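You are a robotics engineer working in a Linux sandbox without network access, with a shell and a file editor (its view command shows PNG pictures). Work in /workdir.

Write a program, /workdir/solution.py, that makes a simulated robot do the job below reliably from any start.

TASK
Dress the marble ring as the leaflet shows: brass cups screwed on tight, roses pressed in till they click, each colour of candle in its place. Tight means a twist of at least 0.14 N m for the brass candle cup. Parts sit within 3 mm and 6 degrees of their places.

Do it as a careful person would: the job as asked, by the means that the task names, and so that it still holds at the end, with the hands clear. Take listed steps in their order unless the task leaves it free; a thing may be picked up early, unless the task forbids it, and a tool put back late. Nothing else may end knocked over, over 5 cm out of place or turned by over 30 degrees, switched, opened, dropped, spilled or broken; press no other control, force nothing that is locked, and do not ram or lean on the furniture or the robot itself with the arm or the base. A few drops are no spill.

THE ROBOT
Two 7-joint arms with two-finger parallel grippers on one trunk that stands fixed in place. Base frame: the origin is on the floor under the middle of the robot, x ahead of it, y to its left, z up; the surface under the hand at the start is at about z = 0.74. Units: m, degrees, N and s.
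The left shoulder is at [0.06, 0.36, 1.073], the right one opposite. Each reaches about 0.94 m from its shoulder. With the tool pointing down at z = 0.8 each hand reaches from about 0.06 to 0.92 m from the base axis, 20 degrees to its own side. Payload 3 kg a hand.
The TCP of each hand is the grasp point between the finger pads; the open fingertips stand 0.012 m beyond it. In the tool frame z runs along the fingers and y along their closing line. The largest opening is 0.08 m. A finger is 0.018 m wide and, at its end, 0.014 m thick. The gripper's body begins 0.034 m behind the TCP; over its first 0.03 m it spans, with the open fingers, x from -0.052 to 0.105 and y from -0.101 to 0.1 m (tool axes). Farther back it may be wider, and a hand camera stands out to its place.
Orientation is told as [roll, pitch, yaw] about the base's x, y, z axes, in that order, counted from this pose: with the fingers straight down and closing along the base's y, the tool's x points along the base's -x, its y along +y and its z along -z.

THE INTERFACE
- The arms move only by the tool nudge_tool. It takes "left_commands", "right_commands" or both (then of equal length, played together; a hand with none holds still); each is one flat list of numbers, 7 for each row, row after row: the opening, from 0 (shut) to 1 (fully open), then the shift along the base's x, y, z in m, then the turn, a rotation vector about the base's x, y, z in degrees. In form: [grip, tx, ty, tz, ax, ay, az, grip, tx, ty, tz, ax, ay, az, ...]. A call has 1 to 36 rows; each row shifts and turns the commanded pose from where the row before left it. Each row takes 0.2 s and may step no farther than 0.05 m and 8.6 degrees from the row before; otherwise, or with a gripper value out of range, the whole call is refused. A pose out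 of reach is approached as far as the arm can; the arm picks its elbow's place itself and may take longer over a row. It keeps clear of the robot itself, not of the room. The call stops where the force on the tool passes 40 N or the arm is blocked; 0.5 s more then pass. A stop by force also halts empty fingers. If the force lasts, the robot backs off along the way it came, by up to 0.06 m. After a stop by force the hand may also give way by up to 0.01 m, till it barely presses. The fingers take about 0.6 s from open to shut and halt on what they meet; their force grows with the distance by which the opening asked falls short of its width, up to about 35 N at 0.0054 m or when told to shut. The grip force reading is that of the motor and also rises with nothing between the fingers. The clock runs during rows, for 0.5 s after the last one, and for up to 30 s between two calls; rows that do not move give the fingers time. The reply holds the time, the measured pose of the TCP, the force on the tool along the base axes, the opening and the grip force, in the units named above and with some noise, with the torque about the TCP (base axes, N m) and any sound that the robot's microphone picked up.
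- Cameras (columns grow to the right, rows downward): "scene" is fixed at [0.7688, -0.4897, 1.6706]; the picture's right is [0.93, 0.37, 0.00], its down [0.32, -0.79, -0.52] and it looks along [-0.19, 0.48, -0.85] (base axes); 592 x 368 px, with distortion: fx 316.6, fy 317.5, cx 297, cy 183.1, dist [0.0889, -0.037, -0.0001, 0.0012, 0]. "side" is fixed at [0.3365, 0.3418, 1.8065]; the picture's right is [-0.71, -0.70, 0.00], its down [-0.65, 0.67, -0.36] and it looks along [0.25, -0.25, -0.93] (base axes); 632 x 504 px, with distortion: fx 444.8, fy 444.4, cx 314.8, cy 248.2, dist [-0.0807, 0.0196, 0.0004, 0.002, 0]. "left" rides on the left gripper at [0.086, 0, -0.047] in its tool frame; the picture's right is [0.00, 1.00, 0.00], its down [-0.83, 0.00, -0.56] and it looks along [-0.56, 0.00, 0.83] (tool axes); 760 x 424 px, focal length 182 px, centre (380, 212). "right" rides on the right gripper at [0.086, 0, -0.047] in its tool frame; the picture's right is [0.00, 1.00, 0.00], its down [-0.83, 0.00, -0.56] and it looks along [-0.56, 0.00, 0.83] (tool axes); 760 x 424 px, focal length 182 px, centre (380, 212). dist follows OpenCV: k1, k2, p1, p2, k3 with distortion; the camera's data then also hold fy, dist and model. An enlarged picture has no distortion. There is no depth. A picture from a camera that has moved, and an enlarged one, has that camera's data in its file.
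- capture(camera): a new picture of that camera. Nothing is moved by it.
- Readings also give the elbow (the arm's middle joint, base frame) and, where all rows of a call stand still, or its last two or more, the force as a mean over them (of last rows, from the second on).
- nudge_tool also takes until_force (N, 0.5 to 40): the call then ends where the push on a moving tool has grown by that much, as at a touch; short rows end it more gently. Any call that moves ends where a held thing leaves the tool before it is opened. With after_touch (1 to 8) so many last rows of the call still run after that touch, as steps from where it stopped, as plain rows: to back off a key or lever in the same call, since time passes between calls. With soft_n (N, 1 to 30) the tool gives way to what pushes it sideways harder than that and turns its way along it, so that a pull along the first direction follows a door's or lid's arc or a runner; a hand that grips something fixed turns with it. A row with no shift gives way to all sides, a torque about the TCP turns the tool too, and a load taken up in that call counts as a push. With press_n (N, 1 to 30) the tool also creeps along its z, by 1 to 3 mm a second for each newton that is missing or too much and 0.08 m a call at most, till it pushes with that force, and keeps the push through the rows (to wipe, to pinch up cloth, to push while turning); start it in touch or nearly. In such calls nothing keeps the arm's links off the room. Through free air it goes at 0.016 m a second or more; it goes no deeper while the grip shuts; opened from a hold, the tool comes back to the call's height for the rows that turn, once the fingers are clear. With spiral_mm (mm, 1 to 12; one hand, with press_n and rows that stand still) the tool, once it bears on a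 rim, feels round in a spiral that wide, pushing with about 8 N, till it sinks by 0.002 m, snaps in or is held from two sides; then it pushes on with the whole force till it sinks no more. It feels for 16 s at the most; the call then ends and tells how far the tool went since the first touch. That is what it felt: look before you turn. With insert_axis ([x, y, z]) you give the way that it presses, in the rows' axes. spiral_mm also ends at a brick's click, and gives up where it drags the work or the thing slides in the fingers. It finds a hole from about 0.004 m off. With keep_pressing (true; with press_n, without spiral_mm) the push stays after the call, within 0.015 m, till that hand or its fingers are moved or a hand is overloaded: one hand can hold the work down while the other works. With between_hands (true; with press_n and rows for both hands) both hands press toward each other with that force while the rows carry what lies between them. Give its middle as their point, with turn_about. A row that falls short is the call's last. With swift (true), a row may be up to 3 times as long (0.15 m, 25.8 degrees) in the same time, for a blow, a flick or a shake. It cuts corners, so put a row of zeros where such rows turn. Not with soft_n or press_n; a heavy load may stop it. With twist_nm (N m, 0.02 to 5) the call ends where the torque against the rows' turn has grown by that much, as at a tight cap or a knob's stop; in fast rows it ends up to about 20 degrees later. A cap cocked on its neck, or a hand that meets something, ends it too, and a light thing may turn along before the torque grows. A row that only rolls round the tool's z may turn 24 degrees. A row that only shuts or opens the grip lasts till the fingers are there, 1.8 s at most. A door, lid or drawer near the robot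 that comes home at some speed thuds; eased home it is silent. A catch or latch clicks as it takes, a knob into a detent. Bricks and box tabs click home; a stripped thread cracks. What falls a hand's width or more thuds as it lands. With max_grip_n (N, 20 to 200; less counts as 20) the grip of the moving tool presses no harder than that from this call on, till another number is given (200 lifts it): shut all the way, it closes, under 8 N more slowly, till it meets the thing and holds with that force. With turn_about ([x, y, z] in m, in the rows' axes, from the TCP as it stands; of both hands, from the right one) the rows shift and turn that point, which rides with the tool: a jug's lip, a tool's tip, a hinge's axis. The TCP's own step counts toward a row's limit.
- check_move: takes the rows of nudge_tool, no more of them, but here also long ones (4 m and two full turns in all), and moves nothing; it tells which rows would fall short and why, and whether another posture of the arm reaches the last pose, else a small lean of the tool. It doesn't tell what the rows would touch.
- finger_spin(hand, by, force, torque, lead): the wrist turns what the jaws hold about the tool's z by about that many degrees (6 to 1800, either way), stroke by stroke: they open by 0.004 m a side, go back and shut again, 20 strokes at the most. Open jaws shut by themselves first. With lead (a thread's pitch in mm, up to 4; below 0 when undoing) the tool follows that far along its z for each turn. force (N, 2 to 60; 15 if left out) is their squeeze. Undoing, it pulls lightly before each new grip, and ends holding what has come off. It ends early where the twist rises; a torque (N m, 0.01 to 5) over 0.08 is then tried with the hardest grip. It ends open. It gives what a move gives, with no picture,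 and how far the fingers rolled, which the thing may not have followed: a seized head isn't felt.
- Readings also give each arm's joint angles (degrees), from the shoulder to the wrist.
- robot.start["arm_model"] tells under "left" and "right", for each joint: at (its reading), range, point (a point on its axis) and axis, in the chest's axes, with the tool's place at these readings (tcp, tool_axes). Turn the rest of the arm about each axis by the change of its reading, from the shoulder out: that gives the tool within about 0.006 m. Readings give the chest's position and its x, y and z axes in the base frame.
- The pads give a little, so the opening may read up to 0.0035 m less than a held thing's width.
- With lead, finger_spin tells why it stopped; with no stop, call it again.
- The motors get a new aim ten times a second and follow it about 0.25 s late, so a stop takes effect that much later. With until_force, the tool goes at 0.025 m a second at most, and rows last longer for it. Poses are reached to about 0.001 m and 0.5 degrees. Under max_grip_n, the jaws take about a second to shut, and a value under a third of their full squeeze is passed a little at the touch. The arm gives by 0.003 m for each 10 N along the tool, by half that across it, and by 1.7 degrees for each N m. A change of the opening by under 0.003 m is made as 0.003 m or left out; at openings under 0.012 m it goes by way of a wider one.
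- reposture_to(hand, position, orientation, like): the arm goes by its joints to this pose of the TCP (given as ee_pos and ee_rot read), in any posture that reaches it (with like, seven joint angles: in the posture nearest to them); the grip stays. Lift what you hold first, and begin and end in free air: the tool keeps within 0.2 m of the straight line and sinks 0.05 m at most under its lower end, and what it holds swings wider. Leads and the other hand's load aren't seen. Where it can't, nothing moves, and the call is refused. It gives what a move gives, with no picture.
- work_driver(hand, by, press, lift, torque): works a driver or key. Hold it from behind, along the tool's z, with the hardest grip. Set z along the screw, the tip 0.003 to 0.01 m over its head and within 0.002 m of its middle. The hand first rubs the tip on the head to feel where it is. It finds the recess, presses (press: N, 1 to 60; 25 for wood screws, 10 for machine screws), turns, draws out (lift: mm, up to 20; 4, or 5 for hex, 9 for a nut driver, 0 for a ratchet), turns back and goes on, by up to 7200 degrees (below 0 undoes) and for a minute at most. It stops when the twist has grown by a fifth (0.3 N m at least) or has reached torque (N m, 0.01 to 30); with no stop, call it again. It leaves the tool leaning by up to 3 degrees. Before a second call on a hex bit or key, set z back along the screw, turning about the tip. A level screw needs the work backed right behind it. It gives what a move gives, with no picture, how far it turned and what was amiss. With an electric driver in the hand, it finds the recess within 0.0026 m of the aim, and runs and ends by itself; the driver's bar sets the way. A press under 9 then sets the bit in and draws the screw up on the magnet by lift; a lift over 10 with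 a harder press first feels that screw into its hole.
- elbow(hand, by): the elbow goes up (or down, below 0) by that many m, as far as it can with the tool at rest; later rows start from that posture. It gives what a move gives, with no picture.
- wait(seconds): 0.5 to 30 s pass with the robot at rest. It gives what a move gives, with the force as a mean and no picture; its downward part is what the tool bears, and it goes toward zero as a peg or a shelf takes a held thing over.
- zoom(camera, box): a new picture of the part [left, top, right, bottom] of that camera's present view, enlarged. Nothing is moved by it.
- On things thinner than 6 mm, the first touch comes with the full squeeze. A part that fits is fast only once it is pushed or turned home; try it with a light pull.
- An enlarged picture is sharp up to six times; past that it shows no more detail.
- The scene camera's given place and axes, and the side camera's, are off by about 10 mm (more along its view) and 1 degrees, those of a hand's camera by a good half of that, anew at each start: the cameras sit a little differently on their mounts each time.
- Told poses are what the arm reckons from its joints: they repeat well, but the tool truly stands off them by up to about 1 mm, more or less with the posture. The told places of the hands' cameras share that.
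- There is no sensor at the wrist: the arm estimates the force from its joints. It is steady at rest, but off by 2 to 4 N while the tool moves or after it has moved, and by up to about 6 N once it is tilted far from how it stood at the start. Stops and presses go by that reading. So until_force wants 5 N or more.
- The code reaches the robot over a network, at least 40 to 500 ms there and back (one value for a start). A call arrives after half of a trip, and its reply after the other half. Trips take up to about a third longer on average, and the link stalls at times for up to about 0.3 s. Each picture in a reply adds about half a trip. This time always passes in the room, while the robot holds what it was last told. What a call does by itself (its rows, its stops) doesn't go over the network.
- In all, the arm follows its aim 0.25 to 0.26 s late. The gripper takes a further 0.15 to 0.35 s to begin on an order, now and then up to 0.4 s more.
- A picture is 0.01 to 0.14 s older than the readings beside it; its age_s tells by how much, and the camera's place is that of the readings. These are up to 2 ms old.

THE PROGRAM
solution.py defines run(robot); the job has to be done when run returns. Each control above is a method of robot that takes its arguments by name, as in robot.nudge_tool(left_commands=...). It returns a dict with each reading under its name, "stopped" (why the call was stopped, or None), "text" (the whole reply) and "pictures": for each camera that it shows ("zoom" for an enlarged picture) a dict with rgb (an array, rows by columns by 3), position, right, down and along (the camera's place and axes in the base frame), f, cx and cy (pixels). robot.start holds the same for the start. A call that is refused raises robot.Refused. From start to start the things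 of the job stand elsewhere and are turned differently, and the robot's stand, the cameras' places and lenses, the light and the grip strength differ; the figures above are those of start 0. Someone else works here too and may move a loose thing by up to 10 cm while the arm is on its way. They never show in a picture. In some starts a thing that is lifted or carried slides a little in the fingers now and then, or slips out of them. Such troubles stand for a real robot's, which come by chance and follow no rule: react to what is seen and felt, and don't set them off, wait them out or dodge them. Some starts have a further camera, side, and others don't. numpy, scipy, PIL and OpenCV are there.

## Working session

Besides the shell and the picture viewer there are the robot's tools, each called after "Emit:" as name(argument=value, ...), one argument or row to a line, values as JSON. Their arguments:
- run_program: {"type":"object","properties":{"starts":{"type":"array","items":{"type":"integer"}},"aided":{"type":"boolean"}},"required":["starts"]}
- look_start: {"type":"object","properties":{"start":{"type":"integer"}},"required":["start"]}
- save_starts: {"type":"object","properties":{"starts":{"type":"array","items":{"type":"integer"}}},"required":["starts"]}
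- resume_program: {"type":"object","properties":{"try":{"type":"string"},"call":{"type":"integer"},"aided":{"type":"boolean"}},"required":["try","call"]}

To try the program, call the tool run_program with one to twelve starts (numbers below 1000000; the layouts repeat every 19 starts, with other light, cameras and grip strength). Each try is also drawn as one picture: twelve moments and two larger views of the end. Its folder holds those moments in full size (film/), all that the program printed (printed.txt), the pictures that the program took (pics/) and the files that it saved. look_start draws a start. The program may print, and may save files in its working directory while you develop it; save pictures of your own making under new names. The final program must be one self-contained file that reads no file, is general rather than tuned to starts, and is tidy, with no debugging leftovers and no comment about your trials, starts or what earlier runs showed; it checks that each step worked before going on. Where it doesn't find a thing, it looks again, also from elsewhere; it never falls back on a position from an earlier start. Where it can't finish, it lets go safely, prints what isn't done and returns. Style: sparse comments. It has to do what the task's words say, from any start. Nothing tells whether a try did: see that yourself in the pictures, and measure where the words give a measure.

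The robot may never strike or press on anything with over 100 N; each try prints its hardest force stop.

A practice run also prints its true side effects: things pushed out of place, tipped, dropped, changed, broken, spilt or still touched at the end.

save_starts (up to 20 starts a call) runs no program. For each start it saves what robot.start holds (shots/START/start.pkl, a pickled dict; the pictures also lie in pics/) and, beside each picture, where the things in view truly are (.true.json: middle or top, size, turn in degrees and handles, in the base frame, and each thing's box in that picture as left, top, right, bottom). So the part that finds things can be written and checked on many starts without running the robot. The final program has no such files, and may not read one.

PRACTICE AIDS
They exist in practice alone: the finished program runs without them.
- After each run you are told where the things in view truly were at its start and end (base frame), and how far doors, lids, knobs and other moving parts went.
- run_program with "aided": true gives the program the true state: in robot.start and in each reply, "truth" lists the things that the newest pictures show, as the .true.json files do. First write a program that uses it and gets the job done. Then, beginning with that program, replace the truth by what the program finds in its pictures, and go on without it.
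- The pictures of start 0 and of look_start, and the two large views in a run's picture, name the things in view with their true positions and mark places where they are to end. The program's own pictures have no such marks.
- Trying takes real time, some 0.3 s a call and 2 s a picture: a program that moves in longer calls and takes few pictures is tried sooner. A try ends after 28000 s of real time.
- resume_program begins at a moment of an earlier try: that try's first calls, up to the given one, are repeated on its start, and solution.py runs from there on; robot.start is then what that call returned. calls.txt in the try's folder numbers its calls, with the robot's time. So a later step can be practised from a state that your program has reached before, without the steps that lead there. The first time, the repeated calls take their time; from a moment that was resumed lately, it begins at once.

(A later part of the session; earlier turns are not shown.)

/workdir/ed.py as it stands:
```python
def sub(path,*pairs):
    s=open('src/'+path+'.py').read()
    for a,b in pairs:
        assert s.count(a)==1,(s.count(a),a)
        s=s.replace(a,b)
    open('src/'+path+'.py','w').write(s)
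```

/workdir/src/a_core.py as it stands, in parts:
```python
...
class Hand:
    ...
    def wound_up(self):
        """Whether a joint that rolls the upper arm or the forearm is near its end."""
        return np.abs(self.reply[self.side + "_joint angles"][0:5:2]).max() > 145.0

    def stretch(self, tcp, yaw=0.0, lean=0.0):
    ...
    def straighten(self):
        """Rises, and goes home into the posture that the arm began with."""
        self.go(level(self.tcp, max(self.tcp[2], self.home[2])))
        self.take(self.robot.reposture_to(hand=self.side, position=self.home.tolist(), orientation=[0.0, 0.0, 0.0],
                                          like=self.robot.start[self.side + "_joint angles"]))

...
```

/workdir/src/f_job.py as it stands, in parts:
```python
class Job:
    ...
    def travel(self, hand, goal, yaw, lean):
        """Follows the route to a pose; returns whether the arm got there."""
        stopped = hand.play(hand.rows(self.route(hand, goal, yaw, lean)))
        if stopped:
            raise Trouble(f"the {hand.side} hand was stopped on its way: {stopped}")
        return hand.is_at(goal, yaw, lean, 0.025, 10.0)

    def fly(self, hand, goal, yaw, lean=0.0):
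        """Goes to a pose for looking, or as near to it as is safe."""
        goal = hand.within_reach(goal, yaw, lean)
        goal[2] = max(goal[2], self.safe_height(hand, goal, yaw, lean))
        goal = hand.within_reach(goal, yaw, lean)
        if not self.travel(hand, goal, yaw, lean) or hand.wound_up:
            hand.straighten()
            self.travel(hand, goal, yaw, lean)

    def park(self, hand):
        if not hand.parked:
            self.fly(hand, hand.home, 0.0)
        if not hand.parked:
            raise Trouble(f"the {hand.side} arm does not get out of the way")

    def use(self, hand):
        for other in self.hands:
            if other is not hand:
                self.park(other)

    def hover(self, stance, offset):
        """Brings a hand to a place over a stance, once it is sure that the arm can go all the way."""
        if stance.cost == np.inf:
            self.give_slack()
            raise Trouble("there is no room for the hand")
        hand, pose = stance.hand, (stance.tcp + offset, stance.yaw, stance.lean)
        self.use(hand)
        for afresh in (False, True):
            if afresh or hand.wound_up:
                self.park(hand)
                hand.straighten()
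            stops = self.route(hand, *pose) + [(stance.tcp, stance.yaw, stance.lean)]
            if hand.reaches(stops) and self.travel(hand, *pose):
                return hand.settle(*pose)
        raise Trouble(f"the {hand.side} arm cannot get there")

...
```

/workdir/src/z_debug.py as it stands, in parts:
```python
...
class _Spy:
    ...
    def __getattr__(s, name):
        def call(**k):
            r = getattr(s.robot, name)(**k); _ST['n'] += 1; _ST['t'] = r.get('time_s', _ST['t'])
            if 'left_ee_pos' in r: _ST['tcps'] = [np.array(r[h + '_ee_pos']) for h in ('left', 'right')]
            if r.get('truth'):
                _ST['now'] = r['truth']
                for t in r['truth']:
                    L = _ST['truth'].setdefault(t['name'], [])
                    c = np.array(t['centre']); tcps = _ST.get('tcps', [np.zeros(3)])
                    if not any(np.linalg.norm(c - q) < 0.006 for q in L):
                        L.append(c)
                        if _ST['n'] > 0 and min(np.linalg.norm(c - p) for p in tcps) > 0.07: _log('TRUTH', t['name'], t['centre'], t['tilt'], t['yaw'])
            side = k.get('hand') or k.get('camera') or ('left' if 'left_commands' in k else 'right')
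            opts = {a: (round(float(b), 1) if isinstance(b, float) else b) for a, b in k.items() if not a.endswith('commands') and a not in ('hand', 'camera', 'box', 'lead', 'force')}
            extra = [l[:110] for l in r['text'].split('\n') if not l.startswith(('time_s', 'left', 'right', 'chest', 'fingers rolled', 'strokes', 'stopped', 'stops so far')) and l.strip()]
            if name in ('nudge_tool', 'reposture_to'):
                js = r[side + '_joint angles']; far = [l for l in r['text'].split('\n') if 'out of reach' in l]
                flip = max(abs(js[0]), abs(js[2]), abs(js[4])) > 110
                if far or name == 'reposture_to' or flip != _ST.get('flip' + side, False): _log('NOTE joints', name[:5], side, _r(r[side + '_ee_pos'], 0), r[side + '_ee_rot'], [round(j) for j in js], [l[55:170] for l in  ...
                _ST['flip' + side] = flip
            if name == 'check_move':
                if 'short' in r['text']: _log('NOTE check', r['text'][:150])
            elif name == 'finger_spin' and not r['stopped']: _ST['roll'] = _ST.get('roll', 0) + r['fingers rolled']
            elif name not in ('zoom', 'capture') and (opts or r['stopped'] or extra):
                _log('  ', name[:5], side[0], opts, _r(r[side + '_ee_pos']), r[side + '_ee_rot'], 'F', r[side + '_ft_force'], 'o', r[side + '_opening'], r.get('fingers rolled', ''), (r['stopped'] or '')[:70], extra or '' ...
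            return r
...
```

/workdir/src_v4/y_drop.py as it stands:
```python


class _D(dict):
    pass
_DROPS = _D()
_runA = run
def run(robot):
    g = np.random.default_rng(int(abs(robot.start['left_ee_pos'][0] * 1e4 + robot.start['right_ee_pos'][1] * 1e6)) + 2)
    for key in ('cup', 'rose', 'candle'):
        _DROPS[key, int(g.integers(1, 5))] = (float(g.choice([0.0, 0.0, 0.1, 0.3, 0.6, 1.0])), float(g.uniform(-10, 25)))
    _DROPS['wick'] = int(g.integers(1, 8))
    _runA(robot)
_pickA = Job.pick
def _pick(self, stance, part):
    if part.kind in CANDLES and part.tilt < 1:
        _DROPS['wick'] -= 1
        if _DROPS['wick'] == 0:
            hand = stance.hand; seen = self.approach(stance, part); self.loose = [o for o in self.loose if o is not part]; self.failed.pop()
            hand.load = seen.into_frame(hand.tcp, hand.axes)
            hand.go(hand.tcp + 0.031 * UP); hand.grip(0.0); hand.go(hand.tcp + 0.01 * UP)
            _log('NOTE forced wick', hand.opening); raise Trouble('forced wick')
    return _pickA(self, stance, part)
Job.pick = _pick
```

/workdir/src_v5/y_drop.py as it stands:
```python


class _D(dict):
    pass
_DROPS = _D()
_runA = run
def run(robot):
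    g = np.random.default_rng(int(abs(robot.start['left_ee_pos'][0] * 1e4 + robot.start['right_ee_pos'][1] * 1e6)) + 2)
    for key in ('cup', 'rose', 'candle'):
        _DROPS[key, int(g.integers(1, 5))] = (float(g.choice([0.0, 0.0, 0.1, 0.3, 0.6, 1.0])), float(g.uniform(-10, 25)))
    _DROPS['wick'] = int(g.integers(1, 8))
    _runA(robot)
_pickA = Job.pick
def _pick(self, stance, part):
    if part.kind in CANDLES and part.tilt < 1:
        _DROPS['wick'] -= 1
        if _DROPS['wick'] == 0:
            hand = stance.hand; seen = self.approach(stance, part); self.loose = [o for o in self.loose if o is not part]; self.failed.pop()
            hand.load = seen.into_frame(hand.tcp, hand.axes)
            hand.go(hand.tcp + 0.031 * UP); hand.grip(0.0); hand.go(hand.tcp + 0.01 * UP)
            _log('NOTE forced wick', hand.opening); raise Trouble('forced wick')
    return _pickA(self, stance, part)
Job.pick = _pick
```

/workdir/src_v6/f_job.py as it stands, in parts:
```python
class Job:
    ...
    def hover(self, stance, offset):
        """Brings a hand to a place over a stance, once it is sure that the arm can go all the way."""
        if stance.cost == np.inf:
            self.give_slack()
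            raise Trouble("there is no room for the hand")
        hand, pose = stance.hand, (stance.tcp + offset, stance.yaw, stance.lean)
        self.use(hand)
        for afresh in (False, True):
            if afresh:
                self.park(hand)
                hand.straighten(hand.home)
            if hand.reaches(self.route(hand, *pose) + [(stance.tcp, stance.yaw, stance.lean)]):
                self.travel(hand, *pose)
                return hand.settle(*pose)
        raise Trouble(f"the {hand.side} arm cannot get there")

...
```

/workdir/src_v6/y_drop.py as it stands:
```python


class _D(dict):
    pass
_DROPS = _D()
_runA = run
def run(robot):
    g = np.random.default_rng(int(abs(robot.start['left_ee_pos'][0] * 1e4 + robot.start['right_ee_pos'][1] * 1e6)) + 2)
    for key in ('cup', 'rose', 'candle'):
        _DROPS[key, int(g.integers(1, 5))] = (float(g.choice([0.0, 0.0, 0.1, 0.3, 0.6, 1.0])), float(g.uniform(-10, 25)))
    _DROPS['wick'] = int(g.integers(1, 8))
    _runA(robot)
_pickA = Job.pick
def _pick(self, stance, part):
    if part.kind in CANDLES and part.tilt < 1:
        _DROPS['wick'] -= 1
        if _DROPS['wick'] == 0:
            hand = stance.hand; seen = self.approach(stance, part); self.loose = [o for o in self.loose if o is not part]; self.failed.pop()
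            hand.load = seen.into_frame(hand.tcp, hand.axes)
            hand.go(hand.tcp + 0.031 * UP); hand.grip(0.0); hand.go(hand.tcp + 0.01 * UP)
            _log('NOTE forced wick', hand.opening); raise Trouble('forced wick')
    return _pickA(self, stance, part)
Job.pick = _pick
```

Emit:
run_program(
  starts=[137,140,117,221,222,223,224,225],
  aided=true,
)

```text
start 137: the program ran to its end; ended at 1914 s after 1048 calls; force stops 0; side effects: none; picture: runs/042_start137/film.png
truly, at the start (base frame, m): red dinner candle middle [0.502, -0.199, 0.776], turned -143.0 degrees; yellow dinner candle middle [0.678, -0.175, 0.796], turned -103.0 degrees; green dinner candle middle [0.642, -0.339, 0.806], turned -103.0 degrees; purple dinner candle middle [0.666, -0.23, 0.816], turned -103.0 degrees; brass candle cup middle [0.701, 0.172, 0.755], turned -149.0 degrees; brass candle cup middle [0.514, 0.138, 0.755], turned -129.0 degrees; brass candle cup middle [0.465, -0.283, 0.755], turned 132.0 degrees; brass candle cup middle [0.791, -0.325, 0.755], turned -107.0 degrees; pink wax rose middle [0.562, 0.214, 0.757], turned -122.0 degrees; pink wax rose middle [0.38, 0.023, 0.757], turned 85.0 degrees; pink wax rose middle [0.447, 0.15, 0.757], turned 117.0 degrees; pink wax rose middle [0.74, 0.315, 0.757], turned 130.0 degrees; yellow wax cake wedge middle [0.525, -0.515, 0.763], turned 110.0 degrees; marble ring middle [0.584, -0.01, 0.756], turned -90.0 degrees; cream centre candle middle [0.625, -0.51, 0.785], turned -90.0 degrees; pink wax cake wedge middle [0.52, -0.615, 0.763], turned 80.0 degrees
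truly, at the end (base frame, m): red dinner candle middle [0.529, 0.05, 0.813], turned -106.0 degrees; yellow dinner candle middle [0.64, 0.047, 0.823], turned -74.0 degrees; green dinner candle middle [0.637, -0.063, 0.833], turned -123.0 degrees; purple dinner candle middle [0.526, -0.06, 0.843], turned 164.0 degrees; brass candle cup middle [0.529, 0.051, 0.779], turned -96.0 degrees; brass candle cup middle [0.64, 0.047, 0.779], turned -145.0 degrees; brass candle cup middle [0.526, -0.06, 0.779], turned 115.0 degrees; brass candle cup middle [0.636, -0.063, 0.779], turned 174.0 degrees; pink wax rose middle [0.505, -0.004, 0.769], turned 170.0 degrees; pink wax rose middle [0.661, -0.008, 0.769], turned 173.0 degrees; pink wax rose middle [0.581, -0.084, 0.769], turned 138.0 degrees; pink wax rose middle [0.585, 0.072, 0.769], turned 120.0 degrees; pink wax cake wedge middle [0.52, -0.615, 0.763], turned 80.0 degrees; yellow wax cake wedge middle [0.525, -0.515, 0.763], turned 110.0 degrees; cream centre candle middle [0.625, -0.51, 0.785], turned -90.0 degrees; brown wax cake wedge middle [0.625, -0.61, 0.763], turned 60.0 degrees
Setback: forced drop.
Setback: the cup is not where it was.
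Setback: forced drop.
Setback: forced drop.
Setback: the yellow candle is not where it was.
The ring is dressed.

start 140: the program ran to its end; ended at 1745 s after 942 calls; force stops 0; side effects: none; picture: runs/042_start140/film.png
truly, at the start (base frame, m): red dinner candle middle [0.685, -0.302, 0.776], turned -44.0 degrees; yellow dinner candle middle [0.563, -0.222, 0.796], turned -72.0 degrees; green dinner candle middle [0.616, -0.381, 0.806], turned -72.0 degrees; purple dinner candle middle [0.581, -0.275, 0.816], turned -72.0 degrees; brass candle cup middle [0.721, 0.225, 0.755], turned -177.0 degrees; brass candle cup middle [0.734, 0.391, 0.755], turned 141.0 degrees; brass candle cup middle [0.431, -0.295, 0.755], turned 24.0 degrees; brass candle cup middle [0.739, -0.426, 0.755], turned 163.0 degrees; pink wax rose middle [0.349, 0.168, 0.757], turned 20.0 degrees; pink wax rose middle [0.656, 0.348, 0.757], turned 162.0 degrees; pink wax rose middle [0.338, 0.084, 0.757], turned 27.0 degrees; pink wax rose middle [0.688, -0.217, 0.757], turned -78.0 degrees; rose rack middle [0.63, 0.2, 0.75], turned -90.0 degrees; marble ring middle [0.584, -0.06, 0.756], turned -90.0 degrees; pink wax cake wedge middle [0.52, -0.665, 0.763], turned 80.0 degrees; yellow wax cake wedge middle [0.525, -0.565, 0.763], turned 110.0 degrees
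truly, at the end (base frame, m): red dinner candle middle [0.528, -0.001, 0.813], turned -67.0 degrees; yellow dinner candle middle [0.638, -0.003, 0.823], turned -151.0 degrees; green dinner candle middle [0.635, -0.113, 0.833], turned -61.0 degrees; purple dinner candle middle [0.525, -0.111, 0.843], turned -9.0 degrees; brass candle cup middle [0.638, -0.003, 0.779], turned -161.0 degrees; brass candle cup middle [0.527, -0.001, 0.779], turned 148.0 degrees; brass candle cup middle [0.525, -0.111, 0.779], turned 12.0 degrees; brass candle cup middle [0.636, -0.113, 0.779], turned 61.0 degrees; pink wax rose middle [0.583, 0.021, 0.769], turned 20.0 degrees; pink wax rose middle [0.503, -0.056, 0.769], turned 50.0 degrees; pink wax rose middle [0.659, -0.058, 0.769], turned 56.0 degrees; pink wax rose middle [0.58, -0.135, 0.769], turned 151.0 degrees; yellow wax cake wedge middle [0.525, -0.565, 0.763], turned 110.0 degrees; pink wax cake wedge middle [0.52, -0.665, 0.763], turned 80.0 degrees; cream centre candle middle [0.625, -0.56, 0.785], turned -90.0 degrees; brown wax cake wedge middle [0.625, -0.66, 0.763], turned 60.0 degrees
Setback: forced drop.
Setback: forced drop.
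Setback: forced wick.
Setback: forced drop.
The ring is dressed.

start 117: the program ran to its end; ended at 1896 s after 1104 calls; force stops 0; side effects: none; picture: runs/042_start117/film.png
truly, at the start (base frame, m): red dinner candle middle [0.708, -0.232, 0.776], turned -47.0 degrees; yellow dinner candle middle [0.601, -0.171, 0.796], turned -85.0 degrees; green dinner candle middle [0.617, -0.338, 0.806], turned -85.0 degrees; purple dinner candle middle [0.607, -0.226, 0.816], turned -85.0 degrees; brass candle cup middle [0.431, 0.23, 0.755], turned 50.0 degrees; brass candle cup middle [0.675, 0.451, 0.755], turned -155.0 degrees; brass candle cup middle [0.746, -0.356, 0.755], turned -140.0 degrees; brass candle cup middle [0.516, -0.253, 0.755], turned 70.0 degrees; pink wax rose middle [0.486, 0.275, 0.757], turned 13.0 degrees; pink wax rose middle [0.814, 0.317, 0.757], turned -21.0 degrees; pink wax rose middle [0.499, 0.222, 0.757], turned -94.0 degrees; pink wax rose middle [0.733, 0.143, 0.757], turned -26.0 degrees; candle block middle [0.609, -0.254, 0.757], turned -85.0 degrees; yellow wax cake wedge middle [0.525, -0.515, 0.763], turned 110.0 degrees; rose rack middle [0.63, 0.25, 0.75], turned -90.0 degrees; cream centre candle middle [0.625, -0.51, 0.785], turned -90.0 degrees
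truly, at the end (base frame, m): red dinner candle middle [0.524, 0.036, 0.813], turned -12.0 degrees; yellow dinner candle middle [0.635, 0.033, 0.823], turned -84.0 degrees; green dinner candle middle [0.631, -0.078, 0.833], turned -29.0 degrees; purple dinner candle middle [0.521, -0.074, 0.843], turned -37.0 degrees; brass candle cup middle [0.524, 0.036, 0.779], turned 52.0 degrees; brass candle cup middle [0.634, 0.033, 0.779], turned -116.0 degrees; brass candle cup middle [0.631, -0.077, 0.779], turned 149.0 degrees; brass candle cup middle [0.521, -0.074, 0.779], turned 69.0 degrees; pink wax rose middle [0.5, -0.018, 0.769], turned -65.0 degrees; pink wax rose middle [0.656, -0.023, 0.769], turned -116.0 degrees; pink wax rose middle [0.58, 0.057, 0.769], turned 154.0 degrees; pink wax rose middle [0.576, -0.099, 0.769], turned 3.0 degrees; pink wax cake wedge middle [0.52, -0.615, 0.763], turned 80.0 degrees; yellow wax cake wedge middle [0.525, -0.515, 0.763], turned 110.0 degrees; cream centre candle middle [0.625, -0.51, 0.785], turned -90.0 degrees; brown wax cake wedge middle [0.625, -0.61, 0.763], turned 60.0 degrees
Setback: forced drop.
Setback: the right hand was stopped on its way: stopped in row 5 (right hand): the held thing left the tool; the commanded pose is now the measured on
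Setback: the rose is not where it was.
Setback: forced drop.
Setback: forced wick.
Setback: forced drop.
The ring is dressed.

start 221: the program ran to its end; ended at 2010 s after 1080 calls; force stops 0; side effects: none; picture: runs/042_start221/film.png
truly, at the start (base frame, m): red dinner candle middle [0.707, -0.22, 0.776], turned 33.0 degrees; yellow dinner candle middle [0.612, -0.24, 0.796], turned -82.0 degrees; green dinner candle middle [0.636, -0.406, 0.806], turned -82.0 degrees; purple dinner candle middle [0.62, -0.295, 0.816], turned -82.0 degrees; brass candle cup middle [0.621, 0.275, 0.755], turned 4.0 degrees; brass candle cup middle [0.441, 0.263, 0.755], turned 175.0 degrees; brass candle cup middle [0.432, -0.07, 0.755], turned 152.0 degrees; brass candle cup middle [0.756, -0.432, 0.755], turned -36.0 degrees; pink wax rose middle [0.448, 0.118, 0.757], turned -13.0 degrees; pink wax rose middle [0.766, 0.12, 0.757], turned -83.0 degrees; pink wax rose middle [0.609, 0.21, 0.757], turned 101.0 degrees; pink wax rose middle [0.437, 0.201, 0.757], turned 110.0 degrees; rose rack middle [0.68, 0.2, 0.75], turned -90.0 degrees; marble ring middle [0.634, -0.06, 0.756], turned -90.0 degrees; candle block middle [0.624, -0.323, 0.757], turned -82.0 degrees; yellow wax cake wedge middle [0.575, -0.565, 0.763], turned 110.0 degrees
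truly, at the end (base frame, m): red dinner candle middle [0.576, -0.002, 0.813], turned 43.0 degrees; yellow dinner candle middle [0.685, -0.004, 0.823], turned -73.0 degrees; green dinner candle middle [0.685, -0.115, 0.833], turned -30.0 degrees; purple dinner candle middle [0.575, -0.113, 0.843], turned 5.0 degrees; brass candle cup middle [0.686, -0.004, 0.779], turned -155.0 degrees; brass candle cup middle [0.575, -0.003, 0.779], turned 120.0 degrees; brass candle cup middle [0.575, -0.113, 0.779], turned 156.0 degrees; brass candle cup middle [0.685, -0.114, 0.779], turned -98.0 degrees; pink wax rose middle [0.552, -0.058, 0.769], turned -81.0 degrees; pink wax rose middle [0.63, -0.137, 0.769], turned -55.0 degrees; pink wax rose middle [0.708, -0.059, 0.769], turned 27.0 degrees; pink wax rose middle [0.631, 0.019, 0.769], turned 100.0 degrees; yellow wax cake wedge middle [0.575, -0.565, 0.763], turned 110.0 degrees; pink wax cake wedge middle [0.57, -0.665, 0.763], turned 80.0 degrees; cream centre candle middle [0.675, -0.56, 0.785], turned -90.0 degrees; brown wax cake wedge middle [0.675, -0.66, 0.763], turned 60.0 degrees
Setback: the right hand was stopped on its way: stopped in row 4 (right hand): the held thing left the tool; the commanded pose is now the measured on
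Setback: forced drop.
Setback: the left hand was stopped on its way: stopped in row 8 (left hand): the held thing left the tool; the commanded pose is now the measured one.
Setback: forced drop.
Setback: forced wick.
Setback: forced drop.
The ring is dressed.

start 222: the program ran to its end; ended at 1660 s after 986 calls; force stops 1, the hardest at 40 N; side effects: none; picture: runs/042_start222/film.png
truly, at the start (base frame, m): red dinner candle middle [0.53, -0.399, 0.776], turned 35.0 degrees; yellow dinner candle middle [0.657, -0.246, 0.796], turned -92.0 degrees; green dinner candle middle [0.652, -0.414, 0.806], turned -92.0 degrees; purple dinner candle middle [0.655, -0.302, 0.816], turned -92.0 degrees; brass candle cup middle [0.503, 0.137, 0.755], turned 5.0 degrees; brass candle cup middle [0.386, 0.084, 0.755], turned -134.0 degrees; brass candle cup middle [0.736, -0.213, 0.755], turned 153.0 degrees; brass candle cup middle [0.459, -0.3, 0.755], turned 93.0 degrees; pink wax rose middle [0.662, 0.356, 0.757], turned 20.0 degrees; pink wax rose middle [0.437, -0.006, 0.757], turned -52.0 degrees; pink wax rose middle [0.561, 0.116, 0.757], turned 47.0 degrees; pink wax rose middle [0.623, 0.089, 0.757], turned -167.0 degrees; candle block middle [0.654, -0.33, 0.757], turned -92.0 degrees; marble ring middle [0.634, -0.06, 0.756], turned -90.0 degrees; yellow wax cake wedge middle [0.575, -0.565, 0.763], turned 110.0 degrees; rose rack middle [0.68, 0.2, 0.75], turned -90.0 degrees
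truly, at the end (base frame, m): red dinner candle middle [0.577, -0.013, 0.813], turned 34.0 degrees; yellow dinner candle middle [0.686, -0.027, 0.823], turned -95.0 degrees; green dinner candle middle [0.672, -0.137, 0.833], turned -131.0 degrees; purple dinner candle middle [0.563, -0.122, 0.843], turned -13.0 degrees; brass candle cup middle [0.686, -0.027, 0.779], turned 2.0 degrees; brass candle cup middle [0.577, -0.013, 0.779], turned -137.0 degrees; brass candle cup middle [0.672, -0.137, 0.779], turned 158.0 degrees; brass candle cup middle [0.563, -0.123, 0.779], turned 90.0 degrees; pink wax rose middle [0.547, -0.065, 0.769], turned -6.0 degrees; pink wax rose middle [0.615, -0.152, 0.769], turned 115.0 degrees; pink wax rose middle [0.634, 0.002, 0.769], turned 37.0 degrees; pink wax rose middle [0.702, -0.085, 0.769], turned 144.0 degrees; yellow wax cake wedge middle [0.575, -0.565, 0.763], turned 110.0 degrees; pink wax cake wedge middle [0.57, -0.665, 0.763], turned 80.0 degrees; cream centre candle middle [0.675, -0.56, 0.785], turned -90.0 degrees; brown wax cake wedge middle [0.675, -0.66, 0.763], turned 60.0 degrees
Setback: forced drop.
Setback: forced drop.
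Setback: forced drop.
The ring is dressed.

start 223: the program ran to its end; ended at 1928 s after 936 calls; force stops 0; side effects: none; picture: runs/042_start223/film.png
truly, at the start (base frame, m): red dinner candle middle [0.611, -0.317, 0.776], turned 88.0 degrees; yellow dinner candle middle [0.69, -0.298, 0.796], turned -91.0 degrees; green dinner candle middle [0.686, -0.466, 0.806], turned -91.0 degrees; purple dinner candle middle [0.689, -0.354, 0.816], turned -91.0 degrees; brass candle cup middle [0.51, 0.098, 0.755], turned 159.0 degrees; brass candle cup middle [0.748, 0.085, 0.755], turned 98.0 degrees; brass candle cup middle [0.605, -0.265, 0.755], turned 25.0 degrees; brass candle cup middle [0.496, -0.347, 0.755], turned -180.0 degrees; pink wax rose middle [0.568, 0.092, 0.757], turned 177.0 degrees; pink wax rose middle [0.773, 0.188, 0.757], turned -59.0 degrees; pink wax rose middle [0.589, 0.039, 0.757], turned 53.0 degrees; pink wax rose middle [0.481, 0.012, 0.757], turned -141.0 degrees; rose rack middle [0.68, 0.15, 0.75], turned -90.0 degrees; marble ring middle [0.634, -0.11, 0.756], turned -90.0 degrees; candle block middle [0.688, -0.382, 0.757], turned -91.0 degrees
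truly, at the end (base frame, m): red dinner candle middle [0.58, -0.055, 0.813], turned 81.0 degrees; yellow dinner candle middle [0.69, -0.055, 0.823], turned -96.0 degrees; green dinner candle middle [0.69, -0.165, 0.833], turned -120.0 degrees; purple dinner candle middle [0.581, -0.166, 0.843], turned -137.0 degrees; brass candle cup middle [0.58, -0.055, 0.779], turned 154.0 degrees; brass candle cup middle [0.69, -0.055, 0.779], turned 46.0 degrees; brass candle cup middle [0.691, -0.165, 0.779], turned -72.0 degrees; brass candle cup middle [0.58, -0.166, 0.779], turned -177.0 degrees; pink wax rose middle [0.635, -0.032, 0.769], turned 170.0 degrees; pink wax rose middle [0.636, -0.188, 0.769], turned 112.0 degrees; pink wax rose middle [0.713, -0.11, 0.769], turned -167.0 degrees; pink wax rose middle [0.557, -0.11, 0.769], turned -61.0 degrees; yellow wax cake wedge middle [0.575, -0.615, 0.763], turned 110.0 degrees; pink wax cake wedge middle [0.57, -0.715, 0.763], turned 80.0 degrees; cream centre candle middle [0.675, -0.61, 0.785], turned -90.0 degrees; brown wax cake wedge middle [0.675, -0.71, 0.763], turned 60.0 degrees
Setback: the cup is not where it was.
Setback: forced drop.
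Setback: forced drop.
Setback: forced drop.
The ring is dressed.

start 224: the program ran to its end; ended at 2034 s after 1080 calls; force stops 0; side effects: none; picture: runs/042_start224/film.png
truly, at the start (base frame, m): red dinner candle middle [0.676, -0.193, 0.776], turned -43.0 degrees; yellow dinner candle middle [0.73, -0.136, 0.796], turned -90.0 degrees; green dinner candle middle [0.73, -0.304, 0.806], turned -90.0 degrees; purple dinner candle middle [0.73, -0.192, 0.816], turned -90.0 degrees; brass candle cup middle [0.444, 0.21, 0.755], turned -81.0 degrees; brass candle cup middle [0.798, 0.183, 0.755], turned -108.0 degrees; brass candle cup middle [0.51, 0.13, 0.755], turned -69.0 degrees; brass candle cup middle [0.888, -0.237, 0.755], turned 163.0 degrees; pink wax rose middle [0.796, 0.277, 0.757], turned -10.0 degrees; pink wax rose middle [0.564, 0.326, 0.757], turned 4.0 degrees; pink wax rose middle [0.562, 0.243, 0.757], turned -61.0 degrees; pink wax rose middle [0.666, 0.207, 0.757], turned -38.0 degrees; rose rack middle [0.73, 0.3, 0.75], turned -90.0 degrees; candle block middle [0.73, -0.22, 0.757], turned -90.0 degrees; marble ring middle [0.684, 0.04, 0.756], turned -90.0 degrees; yellow wax cake wedge middle [0.625, -0.465, 0.763], turned 110.0 degrees
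truly, at the end (base frame, m): red dinner candle middle [0.625, 0.1, 0.813], turned -19.0 degrees; yellow dinner candle middle [0.736, 0.098, 0.823], turned -83.0 degrees; green dinner candle middle [0.732, -0.014, 0.833], turned -134.0 degrees; purple dinner candle middle [0.622, -0.011, 0.843], turned 107.0 degrees; brass candle cup middle [0.735, 0.097, 0.779], turned -80.0 degrees; brass candle cup middle [0.622, -0.01, 0.779], turned -116.0 degrees; brass candle cup middle [0.625, 0.1, 0.779], turned -66.0 degrees; brass candle cup middle [0.732, -0.013, 0.779], turned 77.0 degrees; pink wax rose middle [0.677, -0.034, 0.769], turned -123.0 degrees; pink wax rose middle [0.757, 0.041, 0.769], turned -99.0 degrees; pink wax rose middle [0.601, 0.046, 0.769], turned -144.0 degrees; pink wax rose middle [0.681, 0.121, 0.769], turned 144.0 degrees; pink wax cake wedge middle [0.62, -0.565, 0.763], turned 80.0 degrees; yellow wax cake wedge middle [0.625, -0.465, 0.763], turned 110.0 degrees; teal cake stand middle [0.67, -0.72, 0.758], turned -90.0 degrees; brown wax cake wedge middle [0.725, -0.56, 0.763], turned 60.0 degrees
Setback: forced drop.
Setback: forced drop.
Setback: forced drop.
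Setback: forced wick.
Setback: something is in the way of the yellow candle.
The ring is dressed.

start 225: the program ran to its end; ended at 2418 s after 1142 calls; force stops 0; side effects: none; picture: runs/042_start225/film.png
truly, at the start (base frame, m): red dinner candle middle [0.805, -0.318, 0.776], turned 110.0 degrees; yellow dinner candle middle [0.703, -0.169, 0.796], turned -96.0 degrees; green dinner candle middle [0.685, -0.336, 0.806], turned -96.0 degrees; purple dinner candle middle [0.697, -0.225, 0.816], turned -96.0 degrees; brass candle cup middle [0.577, 0.353, 0.755], turned -108.0 degrees; brass candle cup middle [0.662, 0.326, 0.755], turned 139.0 degrees; brass candle cup middle [0.801, -0.177, 0.755], turned -176.0 degrees; brass candle cup middle [0.573, -0.156, 0.755], turned -13.0 degrees; pink wax rose middle [0.585, 0.136, 0.757], turned 8.0 degrees; pink wax rose middle [0.775, 0.421, 0.757], turned 70.0 degrees; pink wax rose middle [0.597, 0.252, 0.757], turned -49.0 degrees; pink wax rose middle [0.525, 0.131, 0.757], turned -33.0 degrees; candle block middle [0.694, -0.253, 0.757], turned -96.0 degrees; rose rack middle [0.73, 0.25, 0.75], turned -90.0 degrees; yellow wax cake wedge middle [0.625, -0.515, 0.763], turned 110.0 degrees; cream centre candle middle [0.725, -0.51, 0.785], turned -90.0 degrees
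truly, at the end (base frame, m): red dinner candle middle [0.624, 0.043, 0.813], turned 78.0 degrees; yellow dinner candle middle [0.735, 0.046, 0.823], turned 70.0 degrees; green dinner candle middle [0.737, -0.064, 0.833], turned -125.0 degrees; purple dinner candle middle [0.626, -0.067, 0.843], turned -141.0 degrees; brass candle cup middle [0.624, 0.043, 0.779], turned -69.0 degrees; brass candle cup middle [0.734, 0.046, 0.779], turned -170.0 degrees; brass candle cup middle [0.737, -0.064, 0.779], turned 156.0 degrees; brass candle cup middle [0.627, -0.067, 0.779], turned -9.0 degrees; pink wax rose middle [0.603, -0.012, 0.769], turned -79.0 degrees; pink wax rose middle [0.679, 0.067, 0.769], turned -106.0 degrees; pink wax rose middle [0.682, -0.089, 0.769], turned 117.0 degrees; pink wax rose middle [0.758, -0.009, 0.769], turned 67.0 degrees; pink wax cake wedge middle [0.62, -0.615, 0.763], turned 80.0 degrees; yellow wax cake wedge middle [0.625, -0.515, 0.763], turned 110.0 degrees; teal cake stand middle [0.67, -0.77, 0.758], turned -90.0 degrees; cream centre candle middle [0.725, -0.51, 0.785], turned -90.0 degrees
Setback: the cup is not where it was.
Setback: forced drop.
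Setback: forced drop.
Setback: forced drop.
The ring is dressed.
```

```bash
cd /workdir; grep -H "NOTE joints\|NOTE check\|NOTE short" runs/042_*/o.txt | sed 's/runs.042_start//; s/.o.txt//; s/NOTE joints//' | cut -c1-230 | head -70; grep -H "passed its limit" runs/042_*/o.txt | cut -c1-250; grep -H "find_ring_again" runs/042_start222/o.txt | cut -c1-120
```

```text
117: 91  149  nudge left [672.0, 147.0, 1029.0] [-0.2, -0.4, 179.8] [-116, -30, 126, 97, 26, 67, -177] []
117: 95  156  nudge left [541.0, 426.0, 1029.0] [0.0, 0.0, 0.0] [-95, -50, 76, 130, 50, 74, -45] []
117:104  171  nudge right [671.0, -133.0, 1029.0] [0.2, -0.4, -179.5] [-125, -25, 139, 97, 18, 65, -171] []
117:112  190  repos right [420.0, -600.0, 1060.0] [0.2, 0.0, 0.2] [-13, -20, -19, 141, -7, 59, -28] []
117:117  196  nudge left [747.0, 343.0, 937.0] [-0.3, 0.1, -0.1] [-128, -63, 106, 89, 62, 77, -29] []
117:123  205  nudge left [419.0, 600.0, 1060.0] [-0.1, -0.2, -0.1] [-108, -50, 64, 138, 45, 76, -70] []
117:157  258  nudge left [532.0, -66.0, 786.0] [0.1, 0.0, 3.7] [-82, -73, 113, 101, 76, 65, 7] []
117:203  386  nudge left [547.0, 7.0, 1037.0] [-0.2, 0.2, 0.3] [-75, -50, 92, 106, 52, 78, 4] []
117:212  396  nudge left [430.0, 230.0, 788.0] [0.1, 0.0, 0.6] [-78, -48, 112, 148, 81, 44, -33] []
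117:235  423  nudge left [534.0, 43.0, 876.0] [0.1, 0.0, 1.1] [-80, -53, 108, 118, 62, 60, -3] []
117:238  427  nudge left [533.0, 42.0, 815.0] [0.1, 0.0, 1.1] [-84, -58, 115, 117, 68, 56, -6] []
117:287  547  nudge left [546.0, 5.0, 1036.0] [0.2, 0.0, 0.3] [-75, -50, 93, 106, 51, 78, 5] []
117:315  592  nudge left [690.0, 102.0, 1029.0] [-0.2, -0.1, 179.8] [-117, -37, 127, 88, 30, 71, -175] []
117:319  601  nudge left [560.0, 382.0, 1029.0] [0.0, -0.3, 0.2] [-94, -53, 78, 127, 54, 77, -41] []
117:369  680  nudge left [645.0, -67.0, 876.0] [0.4, -0.1, -56.3] [-101, -69, 112, 79, 64, 73, -48] []
117:433  839  nudge left [566.0, -39.0, 1037.0] [0.0, 0.0, 0.3] [-81, -59, 92, 95, 59, 85, 6] []
117:437  843  nudge left [696.0, 327.0, 846.0] [-0.3, 30.2, 1.7] [-142, -73, 115, 68, 53, 103, -20] []
117:450  860  nudge left [444.0, -205.0, 791.0] [0.5, -29.6, 23.7] [-65, -84, 110, 92, 56, 53, 63] []
117:452  864  nudge left [444.0, -204.0, 767.0] [-0.1, -29.8, 24.9] [-66, -86, 112, 91, 57, 52, 65] []
117:455  868  nudge left [444.0, -204.0, 821.0] [-0.1, -29.7, 24.8] [-64, -82, 108, 94, 55, 55, 63] []
117:619 1190  nudge left [523.0, 396.0, 1029.0] [0.0, -0.1, 0.3] [-123, 22, 121, 137, -23, 57, 13] []
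117:623 1199  repos left [420.0, 600.0, 1060.0] [0.1, 0.1, 0.0] [0, -22, -32, 140, -13, 60, -23] []
117:776 1437  nudge left [411.0, 88.0, 939.0] [0.0, -0.2, 0.1] [147, 16, -108, 146, 24, 41, 21] []
117:778 1443  repos left [420.0, 600.0, 1061.0] [-0.3, 0.1, -0.1] [0, -22, -32, 140, -13, 60, -23] []
117:806 1482  nudge left [416.0, 86.0, 939.0] [0.1, -0.2, 0.0] [136, 33, -97, 143, 44, 51, 6] []
117:809 1483  nudge left [536.0, 188.0, 937.0] [-0.1, 0.2, 0.0] [100, 28, -81, 133, 38, 49, -7] []
117:812 1485  nudge left [417.0, 286.0, 937.0] [-0.3, -0.3, 0.0] [134, 36, -116, 158, 45, 49, -21] []
117:816 1491  nudge left [481.0, 195.0, 848.0] [0.5, 48.3, -6.2] [63, 47, -51, 107, 34, 97, -14] []
117:832 1514  nudge left [407.0, 88.0, 938.0] [0.2, -0.1, -0.1] [138, 35, -98, 144, 46, 51, 5] []
117:835 1516  nudge left [528.0, 188.0, 937.0] [-0.3, 0.2, 0.1] [103, 28, -83, 134, 38, 49, -7] []
117:838 1517  nudge left [407.0, 288.0, 937.0] [-0.1, -0.3, 0.2] [136, 38, -118, 160, 46, 50, -21] []
117:842 1523  nudge left [478.0, 190.0, 846.0] [0.0, 40.3, -2.4] [68, 42, -54, 114, 37, 88, -11] []
117:943 1674  nudge right [698.0, -174.0, 1029.0] [-0.1, -0.2, -179.8] [-131, -28, 141, 94, 19, 66, -175] []
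117:947 1682  repos right [420.0, -600.0, 1060.0] [0.0, 0.1, -0.1] [-14, -20, -19, 141, -8, 59, -28] []
117:1082 1870  nudge left [517.0, 111.0, 870.0] [0.1, 0.2, -28.3] [-89, -31, 119, 131, 42, 42, -29] []
117:1099 1892  nudge left [502.0, 4.0, 1036.0] [0.2, -0.2, -0.1] [-66, -29, 96, 116, 32, 64, 16] []
137: 93  168  nudge left [671.0, 147.0, 1029.0] [0.3, 0.0, 179.8] [-121, -26, 134, 98, 21, 64, -174] []
137: 97  177  nudge left [541.0, 427.0, 1031.0] [-0.1, 0.0, 0.5] [-90, -36, 75, 131, 39, 66, -37] []
137:106  192  nudge right [672.0, -133.0, 1030.0] [0.1, -0.5, -179.7] [-125, -26, 139, 96, 18, 65, -171] []
137:114  210  repos right [420.0, -599.0, 1060.0] [0.0, 0.1, 0.1] [-13, -20, -20, 141, -8, 59, -27] []
137:119  217  nudge left [777.0, 91.0, 938.0] [-0.2, 0.1, -0.3] [-127, -68, 115, 60, 58, 81, 0] []
137:122  219  nudge left [658.0, 191.0, 938.0] [0.1, -0.5, -0.2] [-102, -54, 105, 107, 57, 68, -18] []
137:209  412  nudge left [515.0, 138.0, 788.0] [0.0, 0.1, -31.0] [-85, -58, 115, 128, 75, 52, -52] []
137:279  566  nudge left [545.0, 7.0, 1037.0] [-0.1, 0.1, 0.1] [-75, -56, 89, 106, 57, 82, 1] []
137:309  631  nudge left [641.0, -65.0, 878.0] [0.0, 0.0, -16.5] [-102, -65, 116, 80, 60, 71, -7] []
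137:374  796  nudge left [545.0, 9.0, 1038.0] [-0.2, -0.3, 0.1] [-74, -55, 89, 106, 56, 81, 2] []
137:378  800  nudge left [726.0, 74.0, 847.0] [0.1, -14.7, -13.3] [-106, -69, 115, 92, 75, 53, -26] []
137:383  806  nudge left [562.0, -32.0, 1036.0] [-0.2, 0.2, 0.2] [-80, -55, 95, 97, 55, 82, 6] []
137:392  820  nudge left [686.0, 108.0, 1031.0] [-0.1, -0.5, -179.7] [-113, -39, 121, 89, 34, 72, -177] []
137:396  829  nudge left [556.0, 388.0, 1030.0] [0.0, -0.3, 0.3] [-96, -59, 77, 127, 58, 81, -44] []
137:415  862  nudge left [751.0, 150.0, 939.0] [-0.5, -0.2, -0.3] [-117, -73, 99, 78, 72, 85, -13] []
137:418  864  nudge left [631.0, 252.0, 938.0] [0.0, -0.5, 0.2] [-98, -69, 92, 114, 72, 80, -30] []
137:427  878  nudge left [676.0, 177.0, 755.0] [0.4, -0.2, -1.6] [-107, -82, 110, 98, 84, 69, -24] []
137:431  882  nudge left [674.0, 176.0, 769.0] [0.2, 0.3, -1.6] [-107, -81, 109, 98, 83, 71, -24] []
137:433  891  nudge left [412.0, -127.0, 826.0] [-0.4, 49.6, 145.5] [-94, -34, 148, 117, -148, 13, -2] []
137:440  909  nudge left [420.0, 557.0, 1057.0] [-0.1, 3.1, -13.6] [-39, -22, 10, 143, 2, 61, -44] []
137:468  950  nudge right [370.0, -249.0, 947.0] [0.1, -0.6, -0.2] [-125, 34, 139, 166, -31, 45, 42] []
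137:634 1258  nudge right [569.0, -405.0, 1030.0] [-0.4, -0.1, -0.1] [-94, -36, 81, 127, 39, 66, -33] []
137:672 1318  nudge right [581.0, -85.0, 799.0] [-0.2, 0.3, -57.1] [-89, -70, 110, 112, 77, 65, 43] []
137:674 1322  nudge right [580.0, -85.0, 831.0] [-0.2, 0.3, -57.1] [-88, -67, 107, 113, 74, 66, 43] []
137:705 1374  nudge right [506.0, -5.0, 799.0] [-0.3, -0.2, -21.6] [-76, -68, 110, 116, 77, 63, 17] []
137:707 1378  nudge right [505.0, -4.0, 831.0] [-0.2, -0.2, -21.5] [-74, -66, 107, 117, 74, 65, 18] []
137:710 1388  nudge left [371.0, 13.0, 847.0] [-0.1, -15.1, 1.9] [-57, -29, 118, 147, 44, 17, 25] []
137:729 1425  nudge left [450.0, 123.0, 940.0] [0.0, 0.2, 0.1] [-41, -11, 73, 144, 17, 41, 19] []
137:761 1469  nudge left [419.0, 602.0, 1060.0] [0.1, -0.2, 0.1] [-139, 50, 116, 137, -45, 76, 2] []
137:763 1474  nudge right [661.0, -9.0, 837.0] [-0.4, 0.2, -29.7] [-104, -67, 117, 87, 63, 67, 30] []
137:797 1522  nudge right [525.0, 12.0, 1037.0] [0.2, -0.3, 0.3] [-71, -45, 94, 108, 47, 74, 8] []
137:800 1525  nudge right [664.0, -228.0, 947.0] [-0.1, -0.1, 32.2] [-109, -44, 111, 108, 47, 62, -49] []
137:824 1564  nudge right [420.0, -599.0, 1061.0] [0.4, 0.1, -0.4] [-78, -26, 41, 140, 19, 62, -49] []
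137:832 1577  nudge left [529.0, 130.0, 1030.0] [-0.3, 0.2, -0.2] [-82, 5, 109, 127, -6, 55, 30] []
runs/042_start222/o.txt:641 1178    nudge r {'press_n': 20} [549.3, -63.3, 798.2] [-0.1, 0.2, 26.1] F [-0.6, 1.1, 1.1] o 0.0099  stopped in row 4 (right hand): the force on the tool passed its limit  ['heard: snap']
runs/042_start222/o.txt:143  276 find_ring_again ([634.1, -61.6, 763.7], np.float64(178.2))
runs/042_start222/o.txt:226  442 find_ring_again ([632.0, -63.1, 763.7], np.float64(179.3))
runs/042_start222/o.txt:303  598 find_ring_again ([631.5, -67.1, 763.7], np.float64(177.7))
runs/042_start222/o.txt:324  626 find_ring_again ([632.3, -66.9, 763.7], np.float64(177.9))
runs/042_start222/o.txt:538 1020 find_ring_again ([625.6, -74.1, 763.7], np.float64(172.3))
runs/042_start222/o.txt:664 1209 find_ring_again ([623.8, -75.0, 763.7], np.float64(172.7))
runs/042_start222/o.txt:839 1456 find_ring_again ([623.6, -74.0, 763.7], np.float64(172.7))
```

```bash
cd /workdir; grep -c "NOTE joints repos" runs/042_*/o.txt; grep -H "NOTE joints" runs/042_*/o.txt | grep -v "\[\]$" | sed 's/runs.042_start//; s/.o.txt//; s/NOTE joints//' | cut -c1-250; grep -H "NOTE check\|NOTE short" runs/042_*/o.txt | cut -c1-220; grep -H "NOTE joints repos" runs/042_*/o.txt | sed 's/runs.042_start//; s/.o.txt//; s/NOTE joints//' | cut -c1-28 | tr '\n' ';'; awk '$1>=325 && $1<=540' runs/042_start222/o.txt | grep -v "fit \|NOTE joints" | cut -c1-170 | tail -22
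```

```text
runs/042_start117/o.txt:4
runs/042_start137/o.txt:2
runs/042_start140/o.txt:3
runs/042_start221/o.txt:2
runs/042_start222/o.txt:0
runs/042_start223/o.txt:1
runs/042_start224/o.txt:2
runs/042_start225/o.txt:2
140:367  762  nudge right [291.0, -377.0, 965.0] [-0.2, 0.4, 0.4] [-60, -98, 64, 174, 64, 101, -55] ['an: row 7 (row 7: joint 2, 4 at its end (1 is at the shoulder); short by 0.006 m and 0.0 degrees)']
223:209  457  nudge left [743.0, 85.0, 825.0] [-0.4, 19.4, -2.0] [-148, -86, 119, 24, 65, 102, 10] ['n: row 4 (row 4: the arm is stretched; short by 0.001 m and 5.0 degrees)']
223:212  464  nudge left [742.0, 86.0, 920.0] [0.0, 19.1, -1.4] [-151, -75, 139, 22, 44, 107, 14] ['n: row 3 (row 3: joint 3 at its end (1 is at the shoulder); short by 0.019 m and 0.0 degrees)']
223:213  465  nudge left [739.0, 87.0, 944.0] [0.0, 19.2, -1.4] [-150, -70, 144, 28, 38, 106, 13] ['n: row 1 (row 1: joint 3 at its end (1 is at the shoulder); short by 0.012 m and 0.0 degrees)']
224:327  700  nudge right [886.0, -237.0, 924.0] [0.2, -8.8, 18.5] [5, 69, 10, 32, -8, 70, -9] ['an: row 2 (row 2: the arm is stretched; short by 0.0 m and 6.0 degrees)']
runs/042_start221/o.txt:1023 1930 NOTE check right hand would fall short: row 1 (row 1: the arm would meet the other arm; short by 0.024 m and 0.0 degrees; another posture of the arm reaches the 
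117:112  190  repos right [4;117:623 1199  repos left [42;117:778 1443  repos left [42;117:947 1682  repos right [4;137:114  210  repos right [4;137:842 1600  repos left [42;140: 56   98  repos right [4;140:427  857  repos left [41;140:671 1319  repos right [4;221:162  294  repos right [4;221:1026 1939  repos right [;223:214  472  repos left [42;224:720 1434  repos right [4;224:950 1820  repos left [42;225: 85  185  repos left [42;225:252  575  repos right [4;370  700 TRUTH brass candle cup [0.574, -0.12, 0.779] 0 94.0
370  700 TRUTH marble ring [0.626, -0.068, 0.756] 0 -93.0
370  700 pick ([0.6, 0.0, 20.2], 0.0294)
374  704 hover right c0.1 [685.0, -124.0, 787.0] yaw -44 lean -0 span 0 
375  704 aim (3, [-2.2, -0.6, 0.0])
377  706    nudge r {'until_force': 12} [684.0, -124.9, 797.2] [0.0, -0.3, -44.0] F [-0.7, 1.7, 1.0] o 0.0294   
378  708    nudge r {'until_force': 6} [683.3, -124.9, 789.8] [0.0, -0.3, -44.0] F [0.6, -0.9, 1.7] o 0.0294  stopped in row 7 (right hand): the force on the tool changed
379  716 TRUTH brass candle cup [0.58, -0.011, 0.779] 0 -133.0
379  716    nudge r {'press_n': 8, 'spiral_mm': 4, 'insert_axis': [0.0, 0.0, -1.0]} [684.8, -128.4, 784.9] [0.1, -0.1, -44.0] F [0.1, 0.9, 0.0] o 0.0294  stopped in row 5
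381  718 insert 3
384  725 hover right c4.5 [685.0, -124.0, 787.0] yaw 136 lean 0 span 35 
386  728    nudge r {'until_force': 8} [683.0, -127.0, 815.3] [0.1, -0.1, 135.5] F [-0.5, -0.6, 0.8] o 0.0465   
388  730    nudge r {'until_force': 8} [682.7, -126.2, 786.8] [0.1, -0.1, 135.6] F [0.5, 0.4, 0.9] o 0.0465   
420  789 TRUTH brass candle cup [0.69, -0.019, 0.779] 0 5.0
464  872 TRUTH brass candle cup [0.568, -0.122, 0.779] 0 91.0
482  905 TRUTH brass candle cup [0.689, -0.025, 0.779] 0 2.0
487  914 TRUTH marble ring [0.621, -0.073, 0.756] 0 -97.0
527  996    finge r {'by': 35.0, 'torque': 0.2} [673.3, -136.1, 783.4] [-0.1, -0.4, 109.1] F [0.4, 0.3, 0.7] o 0.0455 19.0 the twist at the wrist rose to the torque asked
533 1012    finge r {'by': 35.0, 'torque': 0.2} [673.9, -136.9, 784.1] [0.0, 0.3, 131.4] F [0.9, 1.2, 1.0] o 0.0458 1.0 the twist at the wrist rose to the torque asked fo
538 1020 find_ring_again ([625.6, -74.1, 763.7], np.float64(172.3))
538 1020 screw ('DONE', 'rolled', 1084)
538 1020 plan ('left c0.0 [559.0, 116.0, 767.0] yaw -1 lean 0 span 0 ', 'rose', 6, 'slack 0')
```

```bash
cd /workdir; python - <<'E'
exec(open('ed.py').read())
sub('a_core',
('''        """Whether a joint that rolls the upper arm or the forearm is near its end."""
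        return np.abs(self.reply[self.side + "_joint angles"][0:5:2]).max() > 145.0
''','''        """Whether the elbow has swung so far round that the joints may soon come to their ends."""
        return np.abs(self.reply[self.side + "_joint angles"][0:5:2]).max() > 100.0
'''))
sub('f_job',
('''        if not self.travel(hand, goal, yaw, lean) or hand.wound_up:
''','''        if not self.travel(hand, goal, yaw, lean):
'''),
('''            self.fly(hand, hand.home, 0.0)
        if not hand.parked:
''','''            self.fly(hand, hand.home, 0.0)
        if hand.wound_up:
            hand.straighten()
        if not hand.parked:
'''),
('''        for other in self.hands:
            if other is not hand:
                self.park(other)
''','''        """Gets the other arm out of the way, and this one into a good posture."""
        for each in self.hands:
            if each is not hand or (hand.wound_up and not hand.load):
                self.park(each)
'''),
('''            if afresh or hand.wound_up:
''','''            if afresh:
'''))
sub('z_debug',("> 110\n","> 100\n"))
E
sh mk.sh y_drop.py z_debug.py
```

```text
1655 solution.py
```

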